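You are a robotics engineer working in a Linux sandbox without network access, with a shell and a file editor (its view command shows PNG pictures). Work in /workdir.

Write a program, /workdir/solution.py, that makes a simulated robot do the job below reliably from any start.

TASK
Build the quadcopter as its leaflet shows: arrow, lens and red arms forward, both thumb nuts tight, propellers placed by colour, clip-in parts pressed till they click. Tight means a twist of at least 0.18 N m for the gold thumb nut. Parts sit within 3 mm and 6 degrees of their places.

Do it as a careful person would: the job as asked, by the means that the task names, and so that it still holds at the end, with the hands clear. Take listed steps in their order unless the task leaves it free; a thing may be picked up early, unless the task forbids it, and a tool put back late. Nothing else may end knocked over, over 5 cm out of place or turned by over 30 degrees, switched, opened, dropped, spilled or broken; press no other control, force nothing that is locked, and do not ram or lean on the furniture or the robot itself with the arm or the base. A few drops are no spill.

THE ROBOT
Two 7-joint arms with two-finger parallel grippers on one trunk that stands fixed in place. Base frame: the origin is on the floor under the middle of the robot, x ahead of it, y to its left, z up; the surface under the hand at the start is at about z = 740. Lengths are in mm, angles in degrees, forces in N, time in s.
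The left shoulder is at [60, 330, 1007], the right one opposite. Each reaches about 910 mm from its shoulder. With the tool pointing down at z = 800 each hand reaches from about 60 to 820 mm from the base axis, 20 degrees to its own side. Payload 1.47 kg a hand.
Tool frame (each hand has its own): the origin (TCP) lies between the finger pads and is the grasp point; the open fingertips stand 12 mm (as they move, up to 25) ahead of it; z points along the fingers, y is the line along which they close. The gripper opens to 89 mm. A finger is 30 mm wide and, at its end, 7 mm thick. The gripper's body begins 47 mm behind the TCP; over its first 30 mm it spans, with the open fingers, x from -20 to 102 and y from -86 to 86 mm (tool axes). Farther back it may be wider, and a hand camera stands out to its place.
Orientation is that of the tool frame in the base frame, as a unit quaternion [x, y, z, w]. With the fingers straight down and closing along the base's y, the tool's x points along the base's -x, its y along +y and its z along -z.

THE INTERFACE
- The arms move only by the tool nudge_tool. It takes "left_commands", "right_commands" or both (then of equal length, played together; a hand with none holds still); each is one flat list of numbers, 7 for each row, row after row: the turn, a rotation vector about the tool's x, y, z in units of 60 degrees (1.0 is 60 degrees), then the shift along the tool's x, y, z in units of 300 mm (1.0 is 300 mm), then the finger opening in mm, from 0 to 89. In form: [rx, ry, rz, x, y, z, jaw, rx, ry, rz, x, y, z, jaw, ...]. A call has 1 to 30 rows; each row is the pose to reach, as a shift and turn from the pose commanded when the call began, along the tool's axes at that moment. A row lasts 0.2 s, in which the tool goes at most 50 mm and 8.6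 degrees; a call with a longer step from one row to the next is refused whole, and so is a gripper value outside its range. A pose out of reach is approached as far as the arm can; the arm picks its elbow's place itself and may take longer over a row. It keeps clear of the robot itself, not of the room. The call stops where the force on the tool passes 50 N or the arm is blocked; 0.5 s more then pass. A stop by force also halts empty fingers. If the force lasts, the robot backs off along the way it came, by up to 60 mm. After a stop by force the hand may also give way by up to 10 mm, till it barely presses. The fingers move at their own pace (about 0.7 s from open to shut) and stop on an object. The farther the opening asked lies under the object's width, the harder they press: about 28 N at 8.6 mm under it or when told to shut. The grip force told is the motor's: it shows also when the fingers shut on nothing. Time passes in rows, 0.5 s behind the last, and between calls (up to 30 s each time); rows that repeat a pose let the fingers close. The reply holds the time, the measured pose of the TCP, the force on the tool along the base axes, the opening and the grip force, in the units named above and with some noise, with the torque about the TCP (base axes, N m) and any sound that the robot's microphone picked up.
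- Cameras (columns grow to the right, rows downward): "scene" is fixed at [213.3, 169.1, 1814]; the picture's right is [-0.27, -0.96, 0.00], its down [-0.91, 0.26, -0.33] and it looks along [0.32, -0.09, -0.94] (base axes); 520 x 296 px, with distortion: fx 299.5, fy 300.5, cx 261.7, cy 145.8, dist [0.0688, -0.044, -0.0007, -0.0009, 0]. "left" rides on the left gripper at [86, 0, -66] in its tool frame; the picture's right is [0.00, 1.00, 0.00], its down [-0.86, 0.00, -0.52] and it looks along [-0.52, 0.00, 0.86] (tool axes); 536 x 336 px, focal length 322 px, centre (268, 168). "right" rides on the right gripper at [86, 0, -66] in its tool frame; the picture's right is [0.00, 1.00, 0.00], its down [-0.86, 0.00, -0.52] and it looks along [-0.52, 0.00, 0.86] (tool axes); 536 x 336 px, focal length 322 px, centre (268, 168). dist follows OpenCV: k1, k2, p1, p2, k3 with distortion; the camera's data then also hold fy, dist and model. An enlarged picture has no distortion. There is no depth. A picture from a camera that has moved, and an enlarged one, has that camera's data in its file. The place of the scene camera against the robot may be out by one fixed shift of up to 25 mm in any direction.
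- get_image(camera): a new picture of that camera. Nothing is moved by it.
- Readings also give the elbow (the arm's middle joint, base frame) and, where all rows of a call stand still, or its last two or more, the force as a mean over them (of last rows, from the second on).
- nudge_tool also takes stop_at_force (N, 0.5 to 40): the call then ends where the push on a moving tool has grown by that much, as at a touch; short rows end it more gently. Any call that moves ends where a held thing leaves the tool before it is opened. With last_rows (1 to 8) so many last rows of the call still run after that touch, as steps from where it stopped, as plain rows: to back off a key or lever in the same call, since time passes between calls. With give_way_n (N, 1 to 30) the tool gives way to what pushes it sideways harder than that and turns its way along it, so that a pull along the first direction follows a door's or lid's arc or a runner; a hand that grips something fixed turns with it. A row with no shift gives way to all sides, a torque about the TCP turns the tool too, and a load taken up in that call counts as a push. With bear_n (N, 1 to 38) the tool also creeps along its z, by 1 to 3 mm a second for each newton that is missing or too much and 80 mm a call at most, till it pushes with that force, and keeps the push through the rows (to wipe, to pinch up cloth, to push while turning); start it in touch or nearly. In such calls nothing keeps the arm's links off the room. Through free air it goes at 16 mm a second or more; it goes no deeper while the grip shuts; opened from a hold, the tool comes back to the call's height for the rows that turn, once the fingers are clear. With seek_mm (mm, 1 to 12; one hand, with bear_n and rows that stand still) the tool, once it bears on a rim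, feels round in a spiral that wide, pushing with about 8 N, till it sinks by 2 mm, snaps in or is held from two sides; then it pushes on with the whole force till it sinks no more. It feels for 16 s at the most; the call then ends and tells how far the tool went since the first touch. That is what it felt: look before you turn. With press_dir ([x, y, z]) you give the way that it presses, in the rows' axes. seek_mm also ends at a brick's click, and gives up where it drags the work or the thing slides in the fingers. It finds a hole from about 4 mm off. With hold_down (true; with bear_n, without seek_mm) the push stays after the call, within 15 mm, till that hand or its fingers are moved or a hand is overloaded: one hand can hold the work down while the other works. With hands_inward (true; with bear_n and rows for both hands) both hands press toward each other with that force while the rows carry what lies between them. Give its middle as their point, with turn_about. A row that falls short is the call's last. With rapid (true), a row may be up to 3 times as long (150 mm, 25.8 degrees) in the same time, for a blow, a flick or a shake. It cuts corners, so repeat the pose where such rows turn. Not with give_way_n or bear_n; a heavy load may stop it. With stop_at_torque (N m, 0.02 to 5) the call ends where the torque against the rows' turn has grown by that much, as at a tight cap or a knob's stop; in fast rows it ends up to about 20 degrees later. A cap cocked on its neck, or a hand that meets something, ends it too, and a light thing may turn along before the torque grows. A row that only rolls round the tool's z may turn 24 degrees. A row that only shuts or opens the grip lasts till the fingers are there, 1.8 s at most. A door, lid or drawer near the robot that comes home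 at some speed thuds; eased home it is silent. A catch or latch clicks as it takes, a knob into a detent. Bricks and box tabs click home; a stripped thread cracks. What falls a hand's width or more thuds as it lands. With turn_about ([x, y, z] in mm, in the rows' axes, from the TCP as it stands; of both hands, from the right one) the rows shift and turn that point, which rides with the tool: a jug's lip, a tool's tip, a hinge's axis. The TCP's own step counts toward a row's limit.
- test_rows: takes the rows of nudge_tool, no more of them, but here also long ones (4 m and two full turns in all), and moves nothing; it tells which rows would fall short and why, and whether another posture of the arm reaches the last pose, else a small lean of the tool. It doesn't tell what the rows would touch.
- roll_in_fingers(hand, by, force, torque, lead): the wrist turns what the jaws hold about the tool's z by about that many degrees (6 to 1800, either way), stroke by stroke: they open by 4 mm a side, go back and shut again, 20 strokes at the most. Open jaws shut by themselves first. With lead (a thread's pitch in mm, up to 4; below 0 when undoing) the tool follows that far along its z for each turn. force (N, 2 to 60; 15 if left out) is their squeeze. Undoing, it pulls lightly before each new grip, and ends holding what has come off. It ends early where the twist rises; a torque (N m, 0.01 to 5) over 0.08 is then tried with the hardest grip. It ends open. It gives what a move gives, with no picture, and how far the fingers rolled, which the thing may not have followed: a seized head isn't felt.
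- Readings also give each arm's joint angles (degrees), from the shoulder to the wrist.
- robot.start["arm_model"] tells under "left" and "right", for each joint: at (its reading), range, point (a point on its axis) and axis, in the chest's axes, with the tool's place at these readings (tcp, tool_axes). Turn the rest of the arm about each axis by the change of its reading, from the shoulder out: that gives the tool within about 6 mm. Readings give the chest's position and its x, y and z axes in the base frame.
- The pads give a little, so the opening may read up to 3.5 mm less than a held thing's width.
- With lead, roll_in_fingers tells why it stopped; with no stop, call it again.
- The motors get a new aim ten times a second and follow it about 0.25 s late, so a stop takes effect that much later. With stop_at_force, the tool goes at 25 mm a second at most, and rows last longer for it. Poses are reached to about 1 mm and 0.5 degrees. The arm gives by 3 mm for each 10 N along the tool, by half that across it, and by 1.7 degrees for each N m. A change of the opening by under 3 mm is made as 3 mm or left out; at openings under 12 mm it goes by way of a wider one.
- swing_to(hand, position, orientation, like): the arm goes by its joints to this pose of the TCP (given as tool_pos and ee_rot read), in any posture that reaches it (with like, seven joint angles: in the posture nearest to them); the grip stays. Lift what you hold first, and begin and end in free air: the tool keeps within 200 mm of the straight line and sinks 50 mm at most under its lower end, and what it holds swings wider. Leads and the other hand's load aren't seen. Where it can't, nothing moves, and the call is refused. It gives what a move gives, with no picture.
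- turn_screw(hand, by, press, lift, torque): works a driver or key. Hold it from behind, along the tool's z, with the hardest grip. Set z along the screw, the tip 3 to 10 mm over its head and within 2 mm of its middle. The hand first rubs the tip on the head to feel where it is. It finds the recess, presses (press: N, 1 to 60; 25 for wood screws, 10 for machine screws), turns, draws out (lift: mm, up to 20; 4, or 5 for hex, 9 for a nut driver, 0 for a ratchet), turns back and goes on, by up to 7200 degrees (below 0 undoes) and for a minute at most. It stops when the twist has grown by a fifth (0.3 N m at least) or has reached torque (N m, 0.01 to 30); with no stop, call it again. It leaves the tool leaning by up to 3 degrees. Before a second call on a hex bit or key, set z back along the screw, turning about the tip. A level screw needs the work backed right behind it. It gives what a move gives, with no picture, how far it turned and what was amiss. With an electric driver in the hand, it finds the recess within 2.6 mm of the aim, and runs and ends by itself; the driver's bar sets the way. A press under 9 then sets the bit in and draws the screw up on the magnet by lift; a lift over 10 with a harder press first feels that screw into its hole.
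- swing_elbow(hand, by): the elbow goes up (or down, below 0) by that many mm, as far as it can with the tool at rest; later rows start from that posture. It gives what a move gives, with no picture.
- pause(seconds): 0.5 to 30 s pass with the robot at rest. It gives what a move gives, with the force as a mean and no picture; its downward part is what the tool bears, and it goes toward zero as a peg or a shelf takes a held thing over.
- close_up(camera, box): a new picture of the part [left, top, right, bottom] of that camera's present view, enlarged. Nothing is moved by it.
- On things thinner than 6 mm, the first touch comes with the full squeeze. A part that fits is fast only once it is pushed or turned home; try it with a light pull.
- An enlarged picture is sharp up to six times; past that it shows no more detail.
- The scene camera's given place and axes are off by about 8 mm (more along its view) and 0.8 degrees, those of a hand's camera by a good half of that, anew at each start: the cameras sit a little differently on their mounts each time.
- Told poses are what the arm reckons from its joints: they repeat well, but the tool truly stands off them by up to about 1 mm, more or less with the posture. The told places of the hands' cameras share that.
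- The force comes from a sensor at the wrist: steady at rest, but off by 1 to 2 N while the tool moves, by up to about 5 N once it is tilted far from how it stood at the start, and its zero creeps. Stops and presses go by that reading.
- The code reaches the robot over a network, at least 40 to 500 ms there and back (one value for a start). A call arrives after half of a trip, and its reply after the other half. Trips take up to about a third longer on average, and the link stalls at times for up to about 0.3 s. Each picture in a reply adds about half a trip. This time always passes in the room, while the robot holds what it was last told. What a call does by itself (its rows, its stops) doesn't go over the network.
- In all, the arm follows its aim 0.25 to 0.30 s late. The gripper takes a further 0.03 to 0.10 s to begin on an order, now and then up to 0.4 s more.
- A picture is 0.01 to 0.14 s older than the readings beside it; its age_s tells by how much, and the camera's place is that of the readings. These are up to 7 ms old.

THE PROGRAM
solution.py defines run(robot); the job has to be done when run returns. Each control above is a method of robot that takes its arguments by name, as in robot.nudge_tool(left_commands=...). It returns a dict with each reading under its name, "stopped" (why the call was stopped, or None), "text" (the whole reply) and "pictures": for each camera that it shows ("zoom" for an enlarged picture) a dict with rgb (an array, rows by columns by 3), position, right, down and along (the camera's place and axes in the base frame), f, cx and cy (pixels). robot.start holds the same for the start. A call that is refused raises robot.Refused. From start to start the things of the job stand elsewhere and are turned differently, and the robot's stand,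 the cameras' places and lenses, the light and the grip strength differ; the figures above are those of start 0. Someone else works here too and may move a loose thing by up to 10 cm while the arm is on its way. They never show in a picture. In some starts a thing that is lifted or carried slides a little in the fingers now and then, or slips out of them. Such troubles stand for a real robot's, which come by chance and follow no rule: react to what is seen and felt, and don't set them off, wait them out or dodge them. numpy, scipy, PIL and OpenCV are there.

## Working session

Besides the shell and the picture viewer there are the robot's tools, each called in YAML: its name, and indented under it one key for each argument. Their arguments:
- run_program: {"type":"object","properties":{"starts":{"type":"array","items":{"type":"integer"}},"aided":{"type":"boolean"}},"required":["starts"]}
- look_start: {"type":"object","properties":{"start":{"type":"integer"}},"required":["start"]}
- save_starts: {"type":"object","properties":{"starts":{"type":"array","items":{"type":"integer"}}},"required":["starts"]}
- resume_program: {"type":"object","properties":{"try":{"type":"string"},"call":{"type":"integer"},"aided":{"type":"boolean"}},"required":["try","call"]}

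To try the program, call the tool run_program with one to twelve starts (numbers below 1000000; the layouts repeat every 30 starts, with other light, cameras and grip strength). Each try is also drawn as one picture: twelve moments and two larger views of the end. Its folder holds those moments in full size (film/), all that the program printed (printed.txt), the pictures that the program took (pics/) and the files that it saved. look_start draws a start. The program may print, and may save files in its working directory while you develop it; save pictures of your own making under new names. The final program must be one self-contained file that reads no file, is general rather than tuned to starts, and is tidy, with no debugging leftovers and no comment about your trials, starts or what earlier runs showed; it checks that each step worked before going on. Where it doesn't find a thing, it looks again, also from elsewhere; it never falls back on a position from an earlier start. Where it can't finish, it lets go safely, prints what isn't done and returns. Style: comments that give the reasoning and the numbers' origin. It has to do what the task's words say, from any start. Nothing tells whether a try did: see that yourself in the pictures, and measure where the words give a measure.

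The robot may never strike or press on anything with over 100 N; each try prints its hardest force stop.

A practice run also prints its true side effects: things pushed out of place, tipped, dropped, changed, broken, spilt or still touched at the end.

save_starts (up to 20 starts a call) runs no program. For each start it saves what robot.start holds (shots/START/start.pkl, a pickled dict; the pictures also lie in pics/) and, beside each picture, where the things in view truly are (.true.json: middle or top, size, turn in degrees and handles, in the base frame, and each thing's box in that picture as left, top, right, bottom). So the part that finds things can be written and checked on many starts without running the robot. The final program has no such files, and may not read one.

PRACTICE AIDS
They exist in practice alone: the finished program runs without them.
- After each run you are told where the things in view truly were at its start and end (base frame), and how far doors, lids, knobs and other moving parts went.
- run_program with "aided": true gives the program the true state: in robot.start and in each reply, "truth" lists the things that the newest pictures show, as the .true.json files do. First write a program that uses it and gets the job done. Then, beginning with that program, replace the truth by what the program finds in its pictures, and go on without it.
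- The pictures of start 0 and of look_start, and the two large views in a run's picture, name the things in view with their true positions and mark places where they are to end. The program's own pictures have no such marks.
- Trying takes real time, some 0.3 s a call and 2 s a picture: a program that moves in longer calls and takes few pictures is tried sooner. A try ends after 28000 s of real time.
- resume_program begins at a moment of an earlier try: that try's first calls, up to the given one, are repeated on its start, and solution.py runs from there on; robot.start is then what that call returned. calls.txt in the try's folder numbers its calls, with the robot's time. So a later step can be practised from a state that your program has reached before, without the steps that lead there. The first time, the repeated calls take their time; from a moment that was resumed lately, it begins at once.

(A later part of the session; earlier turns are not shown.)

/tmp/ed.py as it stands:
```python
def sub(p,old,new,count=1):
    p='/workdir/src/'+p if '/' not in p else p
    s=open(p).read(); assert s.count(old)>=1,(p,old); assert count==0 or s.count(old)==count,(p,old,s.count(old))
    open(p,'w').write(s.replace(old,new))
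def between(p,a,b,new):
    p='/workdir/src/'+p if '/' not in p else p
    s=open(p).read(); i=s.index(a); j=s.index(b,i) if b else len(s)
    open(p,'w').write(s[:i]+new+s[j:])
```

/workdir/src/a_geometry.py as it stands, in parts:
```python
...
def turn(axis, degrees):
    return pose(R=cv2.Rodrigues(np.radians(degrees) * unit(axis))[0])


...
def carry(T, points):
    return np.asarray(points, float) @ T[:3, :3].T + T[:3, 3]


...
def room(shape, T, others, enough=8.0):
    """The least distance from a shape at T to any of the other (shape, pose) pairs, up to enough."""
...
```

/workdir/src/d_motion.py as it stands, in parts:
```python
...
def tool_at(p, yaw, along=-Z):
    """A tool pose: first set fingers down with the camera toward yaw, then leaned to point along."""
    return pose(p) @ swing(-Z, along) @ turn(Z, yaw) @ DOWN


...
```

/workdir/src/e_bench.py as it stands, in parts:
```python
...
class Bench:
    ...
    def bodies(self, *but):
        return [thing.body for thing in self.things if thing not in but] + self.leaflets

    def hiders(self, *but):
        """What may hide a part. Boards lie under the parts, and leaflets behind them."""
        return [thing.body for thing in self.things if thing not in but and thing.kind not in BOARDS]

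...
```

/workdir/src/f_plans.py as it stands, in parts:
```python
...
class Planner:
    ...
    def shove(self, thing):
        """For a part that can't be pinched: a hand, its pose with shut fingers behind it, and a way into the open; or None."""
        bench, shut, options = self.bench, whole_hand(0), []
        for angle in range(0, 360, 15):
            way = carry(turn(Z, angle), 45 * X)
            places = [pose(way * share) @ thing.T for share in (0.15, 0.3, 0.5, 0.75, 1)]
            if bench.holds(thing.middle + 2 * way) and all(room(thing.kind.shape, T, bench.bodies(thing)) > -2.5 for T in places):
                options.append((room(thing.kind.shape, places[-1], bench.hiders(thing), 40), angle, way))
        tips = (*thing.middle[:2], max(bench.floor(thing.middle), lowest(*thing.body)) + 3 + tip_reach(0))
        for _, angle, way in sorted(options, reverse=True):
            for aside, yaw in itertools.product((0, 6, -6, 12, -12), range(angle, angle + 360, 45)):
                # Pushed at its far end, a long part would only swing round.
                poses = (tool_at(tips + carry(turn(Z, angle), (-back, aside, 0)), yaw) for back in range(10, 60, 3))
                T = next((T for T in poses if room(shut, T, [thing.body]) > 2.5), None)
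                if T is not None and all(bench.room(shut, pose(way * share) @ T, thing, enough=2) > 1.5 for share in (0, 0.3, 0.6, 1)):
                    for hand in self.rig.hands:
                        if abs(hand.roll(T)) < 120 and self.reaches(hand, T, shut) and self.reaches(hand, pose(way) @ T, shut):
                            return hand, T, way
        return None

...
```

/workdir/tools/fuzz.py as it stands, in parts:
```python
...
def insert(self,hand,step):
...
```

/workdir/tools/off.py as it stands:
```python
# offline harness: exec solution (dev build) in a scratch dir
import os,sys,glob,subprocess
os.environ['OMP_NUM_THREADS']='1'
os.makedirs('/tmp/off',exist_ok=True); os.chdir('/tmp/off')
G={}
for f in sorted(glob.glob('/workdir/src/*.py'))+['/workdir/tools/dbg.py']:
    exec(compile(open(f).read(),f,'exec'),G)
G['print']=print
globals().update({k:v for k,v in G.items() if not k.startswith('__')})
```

```bash
cd /workdir && cat src/e_bench.py; cat tools/dbg.py
```

```text
# ---------------------------------------------------------------------------
# What is known about the bench
# ---------------------------------------------------------------------------
ROOT, MOTOR = (-52, 0, 0), (50, 0, 0)  # on an arm: the middle between its two holes, and its motor's axis
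PERCHES = (14, 26, 38, 50)  # heights at which a part may lie on others, to within a fit's reach


class Thing:
    def __init__(self, kind, T):
        self.kind, self.T = kind, T
        self.step = None  # by which it was mounted
        # Its pose in the hub's frame once it is mounted: as the leaflet has it, and as last measured.
        self.home = self.seat = np.eye(4) if kind is HUB else None
        self.fast = False  # whether it is known to be home: clicked, tight, or down on its seat
        self.rolled = 0.0  # degrees by which a nut has been turned
        self.seen = self.laid = False  # whether it has been seen from near, and laid down by a hand

    @property
    def middle(self):
        return carry(self.T, self.kind.shape.middle)

    @property
    def body(self):
        return self.kind.shape, self.T

    @property
    def anchor(self):
        """The point by which it is held on its seat."""
        return np.array(ROOT if self.kind in ARMS else (0, 0, 0), float)


class Bench:
    def __init__(self):
        self.level, self.edge = TABLE, BENCH_EDGE
        self.things, self.leaflets = [], []
        self.kept_free = []  # (shape, pose) of places where nothing is to be put down
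        self.foreign = np.zeros((1, 2))  # places that are neither bare bench nor part of this kit
        self.assembled = None, []
        self.duds = []  # (kind, place) of what looked like a part from afar but not from near

    def all_of(self, kind):
        return [thing for thing in self.things if thing.kind is kind]

    def loose(self, kind):
        return [thing for thing in self.all_of(kind) if thing.seat is None]

    @property
    def hub(self):
        return self.all_of(HUB)[0]

    def built(self):
        return [thing for thing in self.things if thing.seat is not None]

    def mounted(self, step):
        return next((thing for thing in self.things if thing.step is step), None)

    def core(self):
        """The hub and what can't turn on it, as one kind, and the things that it is made of."""
        things = [thing for thing in self.built() if thing.kind not in ARMS + PROPELLERS + [NUT]]
        if things != self.assembled[1]:
            solids = [(colour, carry(thing.seat, points)) for thing in things for colour, points in thing.kind.shape.solids]
            self.assembled = Kind("quadcopter", solids, "teal", 1, [Z], 1), things
        return self.assembled

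    def move_hub(self, T):
        for thing in self.built():
            thing.T = T @ thing.seat

    def perched(self, thing):
        """Whether a loose part lies on the quadcopter or against it."""
        return thing.seat is None and room(*thing.body, [other.body for other in self.built()]) < 3

    def neighbours(self, thing):
        """The loose parts within a hand's width of this one, nearest first."""
        gaps = {other: room(*thing.body, [other.body], 70) for kind in PARTS for other in self.loose(kind) if other is not thing}
        return sorted((other for other in gaps if gaps[other] < 70), key=gaps.get)

    def bodies(self, *but):
        return [thing.body for thing in self.things if thing not in but] + self.leaflets

    def hiders(self, *but):
        """What may hide a part. Boards lie under the parts, and leaflets behind them."""
        return [thing.body for thing in self.things if thing not in but and thing.kind not in BOARDS]

    def behind(self, shape, T):
        """The room left between a shape and the leaflets or the wall, which are too high to pass over."""
        return room(shape, T, self.leaflets, min(8.0, WALL - carry(T, shape.points)[:, 0].max()))

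    def room(self, shape, T, *but, enough=8.0):
        return room(shape, T, self.bodies(*but), min(enough, lowest(shape, T) - self.level))

    def holds(self, point):
        return self.edge < point[0] < WALL and abs(point[1]) < 680

    def floor(self, spot):
        """The height of the bench or board at that spot."""
        under = [thing.kind.shape.clearance(carry(inv(thing.T), [(spot[0], spot[1], self.level + 4)]))[0]
                 for thing in self.things if thing.kind in BOARDS]
        return self.level + (8 if min(under, default=1) < 0 else 0)

    def find_leaflets(self, pictures):
        """A leaflet stands on its front edge and leans back by a third of its height."""
        self.leaflets = []
        for picture in pictures:
            pixels = np.dstack(np.meshgrid(*map(np.arange, picture.size)))
            places = picture.on_level(pixels, self.level)
            # They stand behind the work, farther off than the middle of any board.
            mask = ((picture.likeness("paper") > 0.5) & (places[..., 0] > 760)).astype(np.uint8)
            mask = cv2.morphologyEx(mask, cv2.MORPH_CLOSE, np.ones((5, 5), np.uint8))
            for patch in patches(cv2.morphologyEx(mask, cv2.MORPH_OPEN, np.ones((5, 5), np.uint8))):
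                x, y, _ = places[patch[:, 1], patch[:, 0]].T
                if len(patch) > 4000 and np.ptp(x) > 100:
                    front = np.percentile(x, 0.5)
                    # Its foot is made up of the leaning face and, seen from aside, the lower edge of
                    # a side wall. Taking either for the other makes the leaflet too wide.
                    eye, foot = picture.camera[:3, 3], x < front + 30
                    share = (front + (eye[2] - self.level) / 3.3 - eye[0]) / (x + (eye[2] - self.level) / 3.3 - eye[0])
                    spans = y[foot], (eye[1] + (y - eye[1]) * share)[foot]
                    sides = max(span.min() for span in spans), min(span.max() for span in spans)
                    wedge = [(front + back, side, self.level + up) for side in sides
                             for back, up in ((0, 0), (85, 280), (250, 0), (250, 280))]
                    self.leaflets.append((Shape([("paper", wedge)]), np.eye(4)))

    def find_foreign(self, pictures):
        """Notes where the bench ends or other people's things stand."""
        for picture in pictures:
            odd = (picture.likeness("bench") < 0.5) & (cover(picture, picture.hands + self.bodies(), 14) == 0)
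            odd = cv2.morphologyEx(odd.astype(np.uint8), cv2.MORPH_OPEN, np.ones((3, 3), np.uint8))
            self.foreign = np.vstack([self.foreign, picture.on_level(4 * np.argwhere(odd[::4, ::4])[:, ::-1], self.level)[:, :2]])
        x, y = self.foreign.T
        self.edge = max(BENCH_EDGE, np.percentile(x[(x < 280) & (np.abs(y) < 420)], 97))

    def masked(self, picture, kind, perched, *but):
        """The pixels that known things account for. A part that is perched on them hides some of that."""
        known = self.bodies() if kind in BOARDS else self.leaflets + ([] if perched else self.hiders(*but))
        alike = cover(picture, self.hiders(*but) if perched else [], 2, kind.keys)
        return cover(picture, picture.hands, 10) | cover(picture, known, 2) | alike

    def seek(self, kind, pictures, spot, radius, floor, hidden, perched):
        """The best fit of a kind round a spot, lying on that floor or perched on other things; or None."""
        pixel = pictures[0].project(spot)[0]
        top = max([0] + [carry(T, shape.points)[:, 2].max() for shape, T in self.hiders()
                         if perched and shape.clearance(carry(inv(T), [spot]))[0] < kind.shape.radius])
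        places = [(spot, floor)] + [(pictures[0].on_level(pixel, self.level + up + 15), self.level + up)
                                    for up in PERCHES if self.level + up < top + 6]
        fits = [recognise(kind, pictures, place, radius, height, hidden, kind.tumbles if perched else kind.rests)
                for place, height in places]
        return max(filter(None, fits), key=lambda fit: fit.merit, default=None)

    def take_stock(self, pictures, kinds, least=0.4, together=True, perched=False):
        """Seeks all that is missing of these kinds, and takes fits in which at least that share of the outline shows.

        Pictures agree, and are used together, only once the cameras are calibrated.
        """
        for kind in kinds:
            tried, fits = [], []
            while len(self.all_of(kind)) < kind.count:
                for picture in pictures:
                    picture.blockers = self.hiders()
                for picture in pictures:
                    hidden = self.masked(picture, kind, perched)
                    for spot in spots_of(kind, picture, hidden, self.level + 4):
                        done = any(norm(spot - old) < (3 if seen is picture else 12 * good) for old, seen, good in tried)
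                        if done or not self.holds(spot):
                            continue
                        views = [picture] + [other for other in pictures
                                             if together and other is not picture and other.shows(other.project(spot)[0], 5)]
                        fit = self.seek(kind, views, spot, max(20, 0.8 * kind.shape.radius), self.floor(spot), hidden, perched)
                        tried.append((spot, picture, bool(fit and fit.share > 0.7)))
                        # The two boards differ by no more than 10 mm in width.
                        if fit and kind in BOARDS and any(fit_pose(other.shape, fit.T, views, stiffness(1, 5), (7, 4, 2, 1)).merit
                                                          > fit.merit for other in BOARDS if other is not kind):
                            continue
                        fits.append(fit)
                fits = [fit for fit in fits if fit and fit.share > least and self.believable(kind, fit)]
                if not fits:
                    break
                self.add(kind, max(fits, key=lambda fit: fit.merit))

    def missing(self):
        return [kind for kind in PARTS if len(self.all_of(kind)) < kind.count]

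    def fit_core(self, pictures, mm, least=100):
        """Finds the hub by all that is fixed on it. It stands flat on the bench: only its place and heading are open.

        Tells whether least mm of its outline were found; None if too little of it is in view to say.
        """
        kind, things = self.core()
        for picture in pictures:
            picture.blockers = self.hiders(*things)
        T = pose((*self.hub.T[:2, 3], self.level)) @ turn(Z, heading(self.hub.T[:3, 0]))
        fit = fit_pose(kind.shape, T, pictures, stiffness((0.25, 0.25, mm), (mm, mm, 0.8)), (2 * mm, mm, 1, 0.7))
        if fit.share > 0.35 and fit.matched > least:
            self.move_hub(fit.T)
            return True
        return False if fit.expected > least / 0.35 else None

    def fit_mounted(self, thing, pictures):
        """Measures one built part by itself: the top plate has 0.5 mm of play, and an arm 3 degrees."""
        for picture in pictures:
            picture.blockers = self.hiders(thing)
        turns, mm = (2, 1.5) if thing.kind in ARMS else (0.6, 0.7)
        prior = stiffness((0.3, 0.3, turns), (mm, mm, 0.3), thing.anchor)
        fit = fit_pose(thing.kind.shape, thing.T, pictures, prior, (4 * mm, 2 * mm, 1, 0.7))
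        if fit.share > 0.35 and thing.kind is HUB:
            self.move_hub(fit.T)
        elif fit.share > 0.35:
            thing.T, thing.seat = fit.T, inv(self.hub.T) @ fit.T
        return fit.share > 0.35

    def refresh(self, pictures):
        """Forgets the loose things that no longer lie as they did, and finds the hub if that has moved."""
        def showing(thing):
            near = sorted(pictures, key=lambda picture: norm(picture.project(thing.middle)[0] - picture.centre))
            return [picture for picture in near[:3] if picture.shows(picture.project(thing.middle)[0], 5)]

        views = self.all_of(HUB) and showing(self.hub)
        if views and not self.fit_core(views, 3):
            views[0].blockers, kind = [], self.core()[0]
            fit = recognise(kind, views[:1], self.hub.middle, 130, self.level, cover(views[0], views[0].hands, 10), [Z])
            if fit and fit.share > 0.35:
                self.move_hub(fit.T)
                self.fit_core(showing(self.hub), 3)
        for thing in [thing for kind in PARTS for thing in self.loose(kind) if not self.perched(thing)]:
            views = showing(thing)
            for picture in views:
                picture.blockers = self.hiders(thing)
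            if views and fit_pose(thing.kind.shape, thing.T, views, stiffness(3, 2), (3, 2, 1)).share < 0.45:
                self.things.remove(thing)

    def believable(self, kind, fit):
        middle = carry(fit.T, kind.shape.middle)
        rivals = [thing for thing in self.things if (thing.kind in BOARDS) == (kind in BOARDS)]
        return (fit.matched > 2.5 * kind.shape.radius and self.holds(middle) and -20 < lowest(kind.shape, fit.T) - self.level < 70
                and all(norm(middle - thing.middle) > 12 for thing in rivals if thing.kind is not HUB)
                and all(other is not kind or norm(middle - place) > 15 for other, place in self.duds)
                and room(kind.shape, fit.T, [thing.body for thing in rivals]) > -3.5)

    def add(self, kind, fit):
        T = fit.T
        if kind in BOARDS:
            # A board lies flat, and its outline alone doesn't tell its ends apart: the rails and
            # the mast's holder are at the end away from the robot.
            T = pose((*T[:2, 3], self.level)) @ turn(Z, (heading(T[:3, 0]) + 90) % 180 - 90)
        self.things.append(Thing(kind, T))
        self.things[-1].fit = fit
# ---- development wrapper: logs and pictures ----
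import pickle,re,time,sys,os,traceback
np.set_printoptions(precision=1,suppress=True,linewidth=170)
LOGF=open('log.txt','w'); DEP=[0]; NOW=[0.0,0]; PN=[0]
def log(*a): print('%4.0f'%NOW[0],' '*DEP[0]+' '.join(map(str,a)),file=LOGF,flush=True)
def extra(r):
    return ' | '.join(l[:230] for l in r['text'].split('\n') if not re.match(r'(time|left_|right_|chest|truth|stops so far|(left|right) joints allow)',l) and l.strip() and 'picture' not in l)
def show(T): return '%s y%.0f t%.0f'%(T[:3,3],heading(T[:3,0]),angle_between(T[:3,2],Z))
def rel(A,B):
    v=twist(inv(A)@B); return 'd%s r%s'%(v[3:],np.degrees(v[:3]))
SN={id(k.shape):k.name for k in PARTS+BOARDS}
def brief(v):
    if isinstance(v,Hand): return v.name
    if isinstance(v,Thing): return '%s@%s'%(v.kind.name,show(v.T))
    if isinstance(v,(Step,Kind)): return v.name
    if isinstance(v,Pick): return 'Pick(%s w%.0f mid%s lean%.0f inpart%.0f roll%.0f spare%d cost%.1f)'%(v.hand.name,v.grasp.pinch.width,v.grasp.pinch.middle,lean_of(v.thing.T@v.T),lean_of(v.grasp.T),v.hand.roll(v.thing.T@v.T),v.spare,v.cost)+' skew%.0f'%gap(v.T,v.grasp.T)[1]*int(gap(v.T,v.grasp.T)[1]>1)
    if isinstance(v,np.ndarray) and v.shape==(4,4): return show(v)
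    if isinstance(v,Fit): return 'Fit(%.2f)'%v.share
    if isinstance(v,tuple): return '('+', '.join(map(brief,v))+')'
    if isinstance(v,list): return '[%d]'%len(v)
    if isinstance(v,(bool,int,float,str,np.bool_)) or v is None: return str(v)
    return ''
TRUTH=[]
TN={'hub plate':'hub','top plate':'top plate','red arm':'red motor','white arm':'white motor','orange propeller':'orange','green propeller':'green','battery':'battery','thumb nut':'nut','nose camera':'camera','GPS mast':'mast','flight controller':'controller','quad':'hub'}
def vs_truth(name,T):
    if name not in TN or not TRUTH: return ''
    m=carry(T,KN['hub plate' if name=='quad' else name].shape.middle); c=[t for t in TRUTH if TN[name] in t['name']]
    if not c: return 'T?'
    t=min(c,key=lambda t:norm(m-t['centre'])); d=m-t['centre']
    return 'ERR[%d %d %d|%d|%d]'%(*np.round(d),round((heading(T[:3,0])-t['yaw']+45)%90-45),round(angle_between(T[:3,2],Z)-t['tilt']))
_call=Rig.call
def call(self,control,**k):
    NOW[1]+=1
    try: r=_call(self,control,**k)
    except Exception as e:
        log('#%d'%NOW[1],control,'REFUSED',str(e)[:200]); raise
    NOW[0]=self.time; x=extra(r).replace('the force on the tool changed by as much as was asked; the commanded pose now lies on the row\'s line, as far along as the tool got','touch')
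    if x and not x.endswith('touch') and control not in('close_up','get_image'):
        h=self.left if 'left_commands' in k or k.get('hand')=='left' else self.right
        log('#%d'%NOW[1],control,x,'F',h.force,'open',h.opening)
    if 'pictures' in r and r['pictures']: self.lastpic=list(r['pictures'].values())[0]; TRUTH[:]=r.get('truth') or []
    return r
Rig.call=call
PICS=[]
_picture=Hand.picture
def picture(self,*a,**k):
    p=_picture(self,*a,**k); PN[0]+=1; p.n=PN[0]; p.drawn=[]
    pickle.dump(dict(data={k:v for k,v in self.rig.lastpic.items() if k!='rgb'},jpg=cv2.imencode('.png',p.raw)[1],correction=self.correction,grey=self.grey,opening=self.opening,hand=self.name),open('p%03d.pkl'%p.n,'wb'))
    if TRUTH: pickle.dump(TRUTH,open('t%03d.pkl'%p.n,'wb'))
    return p
Hand.picture=picture
FITS=open('fits.pkl','wb'); QUIET=[0]
_fit=fit_pose
def pack(bodies): return [(SN.get(id(s)) or s.solids,T) for s,T in bodies]
def fit_pose(shape,T,pictures,prior,reaches=(4,2,1)):
    f=_fit(shape,T,pictures,prior,reaches)
    if not QUIET[0] and not (sys._getframe(1).f_code.co_name=='check_load' and reaches[0]==4):
        log('fit',SN.get(id(shape),'quad'),[p.n for p in pictures],'%.2f/%.0f'%(f.share,f.matched),rel(T,f.T),vs_truth(SN.get(id(shape),'quad'),f.T))
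        pickle.dump(dict(kind=SN.get(id(shape),'quad'),solids=None if id(shape) in SN else shape.solids,T=T,out=f.T,prior=prior,reaches=reaches,pics=[(p.n,p.camera,pack(p.hands),pack(p.blockers)) for p in pictures]),FITS); FITS.flush()
    return f
def quiet(fn,say=None):
    def w(*a,**k):
        QUIET[0]+=1
        try: r=fn(*a,**k)
        finally: QUIET[0]-=1
        if say and not QUIET[0]: say(a,r)
        return r
    return w
recognise=quiet(recognise,lambda a,r:log('recognise',a[0].name,r and ('%.2f/%.0f'%(r.share,r.matched),show(r.T))))
calibrate=quiet(calibrate,lambda a,r:log('calibrate',[p.n for p in a[0]],rel(np.eye(4),r[0]),show(r[1]),r[2:]))
Bench.take_stock=quiet(Bench.take_stock,lambda a,r:log('stock',[p.n for p in a[1]],'; '.join('%s %s%s'%(t.kind.name,t.middle.round(),'%.2f'%t.fit.share if hasattr(t,'fit') else '') for t in a[0].things if t.step is None and t.kind in a[2]),'MISSING',[k.name for k in a[2] if len(a[0].all_of(k))<k.count]))
def traced(cls,name,result=False,inner=False):
    fn=getattr(cls,name)
    def w(self,*a,**k):
        if QUIET[0]: return fn(self,*a,**k)
        t0=time.process_time(); s=name+'('+', '.join(filter(None,map(brief,a)))+')'
        if not result: log(s,'#%d'%NOW[1])
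        DEP[0]+=1; QUIET[0]+=inner
        try: r=fn(self,*a,**k)
        except Exception as e:
            if not hasattr(e,'logged'): e.logged=1; log('TROUBLE',e,'in',name, '' if isinstance(e,Trouble) else traceback.format_exc())
            raise
        finally: DEP[0]-=1; QUIET[0]-=inner
        if result: log(name if len(s)>60 else s,'->',brief(r),'%.1fs'%(time.process_time()-t0) if time.process_time()-t0>1 else '')
        return r
    setattr(cls,name,w)
for n in ('locate','take','put_down','hand_over','insert','settle_hub','look_again','tighten','press_on','empty_hands','mount','get_to_know','straighten','grip'):
    if hasattr(Builder,n): traced(Builder,n)
for n in ('relay','handover','site','meeting','on_nut','on_beam','shove','any_pick'): traced(Planner,n,True,True)
def snapshot(b,name):
    rig=b.rig
    st=dict(start={k:v for k,v in rig.robot.start.items() if k not in('pictures','text','truth')},calls=NOW[1],clicks=rig.clicks,
        hands={h.name:(h.correction,h.grey,h.parked) for h in rig.hands},level=b.bench.level,edge=b.bench.edge,foreign=b.bench.foreign,leaflets=[s.solids for s,_ in b.bench.leaflets],
        things=[(t.kind.name,{k:(STEPS.index(v) if k=='step' and v else v) for k,v in t.__dict__.items() if k not in('kind','fit')}) for t in b.bench.things],kept=pack(b.bench.kept_free))
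    st['start']['pictures']={k:dict(v,rgb=v['rgb'][:,:,:0]) for k,v in rig.robot.start['pictures'].items()}
    pickle.dump(st,open(name+'.pkl','wb'))
KN={k.name:k for k in PARTS+BOARDS}
class Fake:
    def __init__(s,robot,start): s.r=robot; s.start=start
    def __getattr__(s,n): return getattr(s.r,n)
def restore(robot,f):
    st=pickle.load(open(f,'rb')); b=Builder(Fake(robot,st['start'])); NOW[1]=st['calls']; b.rig.clicks=st.get('clicks',0); b.ready=True
    if robot is not None: b.rig.call('pause',seconds=.5)
    for h in b.rig.hands: h.correction,h.grey,h.parked=st['hands'][h.name]; h.jaw=h.opening
    b.bench.level=st['level']; b.bench.leaflets=[(Shape(s),np.eye(4)) for s in st['leaflets']]
    b.bench.edge=st.get('edge',200); b.bench.foreign=st.get('foreign',np.zeros((1,2)))
    b.bench.kept_free=[(KN[n].shape,T) for n,T in st['kept']]
    for n,d in st['things']:
        t=Thing(KN[n],None); t.__dict__.update(d); t.step=None if t.step is None else STEPS[t.step]; t.seat=np.eye(4) if n=='hub plate' else t.seat; t.home=d.get('home',t.seat); b.bench.things.append(t)
    return b
_mount=Builder.mount
def mount(self,step):
    snapshot(self,'s%02d_%d'%(STEPS.index(step),NOW[1])); return _mount(self,step)
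Builder.mount=mount
_settle=Builder.settle_hub
def settle(self):
    snapshot(self,'s_hub_%d'%NOW[1]); return _settle(self)
Builder.settle_hub=settle
_again=Builder.look_again
def again(self):
    snapshot(self,'s_look_%d'%NOW[1]); return _again(self)
Builder.look_again=again
def print(*a,**k):
    if k.get('file'): return __builtins__['print'](*a,**k) if isinstance(__builtins__,dict) else __builtins__.print(*a,**k)
    sys.stdout.write('%.0f '%NOW[0]+' '.join(map(str,a))+'\n')
```

```bash
cd /workdir && cat > /tmp/e1.py <<'EOF'
import sys; sys.path.insert(0,'tools')
from ed import *
sub('src/f_plans.py','''        for _, angle, way in sorted(options, reverse=True):
            for aside, yaw in itertools.product((0, 6, -6, 12, -12), range(angle, angle + 360, 45)):
                # Pushed at its far end, a long part would only swing round.
                poses = (tool_at(tips + carry(turn(Z, angle), (-back, aside, 0)), yaw) for back in range(10, 60, 3))
''','''        # Pushed at its far end, a long part may only swing round, so that is the last resort.
        for farthest, (_, angle, way) in itertools.product((60, 130), sorted(options, reverse=True)):
            for aside, yaw in itertools.product((0, 6, -6, 12, -12), range(angle, angle + 360, 45)):
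                poses = (tool_at(tips + carry(turn(Z, angle), (-back, aside, 0)), yaw) for back in range(10, farthest, 3))
''')
sub('src/f_plans.py','''            if bench.holds(thing.middle + 2 * way) and all(room(thing.kind.shape, T, bench.bodies(thing)) > -2.5 for T in places):
                options.append((room(thing.kind.shape, places[-1], bench.hiders(thing), 40), angle, way))
''','''            before, after = (room(thing.kind.shape, T, bench.hiders(thing), 40) for T in (thing.T, places[-1]))
            if (after > min(before + 4, 39) and bench.holds(thing.middle + 2 * way)
                    and all(room(thing.kind.shape, T, bench.bodies(thing)) > -2.5 for T in places)):
                options.append((after, angle, way))
''')
EOF
python3 /tmp/e1.py && python3 tools/build.py tools/dbg.py && cat tools/fuzz.py | head -60; cat tools/top.py | head -40
```

```text
2586 lines
# fuzz.py SEED SNAP...: dry run in which every part falls once into a random rest
import sys; sys.path.insert(0,'/workdir/tools')
from sim import *
STATE={}
_ins=Builder.insert
def insert(self,hand,step):
    if step not in STATE['done']:
        STATE['done'].add(step); rng=STATE['rng']; t=hand.load.thing; b=self.bench; k=t.kind
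        a,c=hand.tool[:2,3],(b.hub.T@step.seats[0])[:2,3]
        for _ in range(500):
            p=a+(c-a)*rng.uniform(0,.7)+rng.normal(0,45,2); up=k.rests[rng.integers(len(k.rests))]
            if k is MAST and up[0]==1: continue
            T=lying(k,up,rng.uniform(0,360),*p,b.floor(p))
            if b.edge+20<p[0]<880 and room(k.shape,shift(z=.5)@T,b.bodies())>0.2: break
        t.T=T; t.seen=t.laid=False; b.things.append(t); hand.load=None; hand.jaw=hand.opening=89.
        say('\n   DROP',step.name,p.round(),up.round(1),'>'); raise Trouble('x')
    return _ins(self,hand,step)
Builder.insert=insert
def go_on(self,going=True):
    G['TRIES']=4
    for step in self.undone():
        if not self.persist(self.mount,step):
            say('FAILED'); snapshot(self,'/tmp/fz_%s_%d'%(STATE['name'],STEPS.index(step))); t=self.bench.loose(step.kind)[0] if self.bench.loose(step.kind) else Thing(step.kind,None)
            if t not in self.bench.things: self.bench.things.append(t)
            for h in self.rig.hands: h.load=None
            t.step,t.home,t.seat,t.fast=step,step.seats[0],step.seats[0],True; t.T=self.bench.hub.T@t.seat
    return 'FAILED' in OUT
Builder.go_on=go_on
def one(f,seed):
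    STATE.update(done=set(),rng=np.random.default_rng(seed),name='%d'%seed)
    s=dry(f).replace('Trouble: x. ',''); L=s.split('\n')
    return '%s seed %d\n'%(L[0][:32],seed)+'\n'.join(l[:330] for l in L[1:] if 'Trouble' in l or '!' in l or l.count('put')>3 or '-v' in sys.argv)
if __name__=='__main__':
    import multiprocessing as mp
    a=[x for x in sys.argv[2:] if x!='-v']
    with mp.Pool(2) as P:
        for r in P.starmap(one,[(os.path.join('/workdir',f),int(sys.argv[1])*100+i) for i,f in enumerate(a)],1): builtins.print(r.rstrip())
# top.py SNAP...: top view of what a snapshot knows
import sys; sys.path.insert(0,'/workdir/tools')
from o2 import *
COL=dict(black=(50,50,50),red=(40,40,220),white=(235,235,235),teal=(170,170,30),gold=(30,180,220),green=(70,170,50),orange=(40,120,250),blue=(200,80,30),wood=(130,180,210),dark=(90,90,90))
def top(b,c,half=200,s=1.3):
    im=np.full((int(2*half*s),)*2+(3,),150,np.uint8); S=[(carry(t.T,p),col) for t in b.bench.things for col,p in t.kind.shape.solids]
    for p,col in sorted(S,key=lambda e:e[0][:,2].max()):
        q=np.c_[half-(p[:,1]-c[1]),half-(p[:,0]-c[0])]*s; h=cv2.convexHull(q.astype(np.int32)); cv2.fillConvexPoly(im,h,COL.get(col,(120,120,120))); cv2.polylines(im,[h],True,(0,0,0),1)
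    return im
if __name__=='__main__':
    ims=[]
    for f in sys.argv[1:]:
        b=restore(None,f); step=STEPS[int(f.split('_')[-1][:-4])]; ims.append(top(b,b.bench.hub.T[:2,3]))
        for t in b.bench.loose(step.kind):
            t.T=levelled(t.kind,t.T); print(brief(t))
            for h in b.rig.hands: why(b,t,h)
    cv2.imwrite('/workdir/view/m.png',np.hstack(ims))
```

```bash
cd /workdir && (time python3 tools/sim.py $(cat /tmp/snaps.txt)) 2>&1 | tail -40
```

```text
ok start69 833s cpu15 : came put plat put cont arm arm arm arm plat nut nut batt mast put GPS mast(r w44 l45 c3.6) came prop prop HANDOVER prop prop
ok start101 827s cpu16 : plat put cont arm arm arm arm plat nut HANDOVER nut HANDOVER batt GPS mast(l w44 l66 c3.1) came prop prop HANDOVER prop prop
ok start115 841s cpu11 : plat put cont arm arm arm arm plat nut nut HANDOVER batt GPS mast(r w44 l67 c4.0) came put came prop prop prop green propeller(r w16 l1 c5.4) put prop
ok start90 780s cpu10 : plat put cont arm arm arm arm plat nut nut batt mast put GPS mast(l w44 l52 c3.5) came prop prop prop prop
ok start92 818s cpu18 : plat put cont arm arm arm arm HANDOVER plat nut nut batt GPS mast(r w44 l60 c4.7) came put came prop prop prop prop HANDOVER
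ok start93 828s cpu20 : plat put cont arm arm arm arm top plate(l w75 l21 c4.1) nut nut batt mast put GPS mast(l w44 l60 c3.5) came HANDOVER put came prop prop prop prop
ok start97 871s cpu13 : plat put cont put cont arm arm arm arm plat put plat nut nut batt mast put GPS mast(l w44 l60 c2.9) came prop prop HANDOVER prop prop
ok start102 825s cpu13 : plat put cont arm arm arm arm plat put plat nut nut battery(r w34 l23 c4.0) GPS mast(r w8 l47 c4.6 sp3) put GPS mast(r w44 l67 c3.1) came prop prop prop prop
ok start106 849s cpu19 : plat put cont arm arm arm arm plat nut nut battery(r w68 l42 c4.0 sp5) put batt mast put GPS mast(r w44 l52 c3.2) came put came prop prop prop prop
ok start125 856s cpu18 : prop put plat put cont arm arm arm arm top plate(l w41 l39 c4.0) put plat nut nut batt mast put GPS mast(r w44 l52 c3.7) came put came prop prop prop prop
ok start138 883s cpu17 : plat put cont arm arm arm arm top plate(l w75 l25 c5.7) put plat nut nut batt GPS mast(r w8 l46 c4.2) put GPS mast(r w44 l68 c3.3) nose camera(r w26 l58 c6.2 sk24) put came prop prop prop prop HANDOVER
ok start121 832s cpu12 : cont put plat put cont arm arm arm arm plat nut nut battery(r w68 l50 c3.5) put batt mast put GPS mast(r w44 l68 c3.3) came prop prop prop prop
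ok start124 809s cpu11 : plat put cont arm arm arm arm plat nut nut batt put batt GPS mast(l w44 l61 c3.0) came prop prop prop prop
ok start126 850s cpu14 : plat put cont arm arm arm arm HANDOVER plat nut nut batt put batt mast put GPS mast(l w44 l45 c3.3) came prop prop prop prop
ok start128 829s cpu16 : plat put cont arm arm arm arm plat nut nut HANDOVER batt mast put GPS mast(l w44 l45 c3.6) came prop prop prop prop
ok start130 818s cpu11 : prop put plat put cont arm arm arm arm plat nut nut batt mast put GPS mast(r w44 l60 c3.4) came orange propeller(r w16 l23 c4.1) prop prop prop
ok start133 785s cpu16 : plat put cont arm arm arm arm plat nut nut batt put batt GPS mast(r w44 l47 c4.7) came prop orange propeller(l w16 l19 c4.7) prop prop
ok start134 828s cpu12 : batt put plat put cont arm arm arm arm top plate(l w75 l34 c7.2 sp5) put plat nut nut batt mast put GPS mast(r w44 l68 c3.4) came prop prop prop prop
ok start135 813s cpu12 : arm put plat put cont arm arm arm arm top plate(l w75 l34 c6.0) put plat nut nut batt GPS mast(l w44 l60 c3.1) came prop prop prop prop
ok start137 775s cpu10 : plat put cont arm arm arm arm plat nut nut batt mast put GPS mast(r w44 l68 c3.2) came prop prop prop prop
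ok start139 765s cpu10 : plat put cont arm arm arm arm plat nut nut batt GPS mast(r w44 l58 c2.8) came prop prop prop prop
ok start140 815s cpu10 : plat put cont arm arm arm arm plat put plat nut nut batt put batt GPS mast(r w44 l50 c3.7) came prop prop prop prop
ok start141 826s cpu11 : plat put cont arm arm arm arm put arm plat nut nut battery(r w68 l15 c4.7) mast put GPS mast(l w44 l68 c3.4) came prop prop prop prop
ok start142 800s cpu10 : plat put flight controller(r w32 l20 c5.0) arm arm arm arm plat put plat nut nut batt mast came prop prop prop prop
ok start143 806s cpu11 : plat put cont arm arm arm arm top plate(l w75 l25 c5.5) put plat nut nut batt mast put GPS mast(r w44 l68 c3.2) came prop prop prop prop
ok start144 768s cpu11 : plat put cont arm arm arm arm plat nut nut batt mast came prop prop prop prop
ok start146 815s cpu13 : plat put cont arm arm arm arm plat nut nut batt mast put GPS mast(r w44 l60 c3.2) came prop prop HANDOVER prop prop
ok start147 841s cpu10 : plat put cont arm arm arm arm plat nut nut put nut batt put batt GPS mast(r w44 l59 c3.1) nose camera(r w32 l43 c4.1) put came prop prop prop prop
ok start148 844s cpu12 : plat put cont arm arm arm arm plat put plat nut nut batt mast put GPS mast(r w44 l68 c3.2) came prop orange propeller(r w16 l1 c5.4) put prop prop prop
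ok start149 828s cpu15 : plat put flight controller(r w32 l31 c4.5 sp3) put cont arm arm arm arm plat nut nut batt mast put GPS mast(r w44 l60 c3.1) came prop prop prop green propeller(r w16 l11 c8.5) put prop

real	3m34.035s
user	6m38.533s
sys	0m0.417s
```

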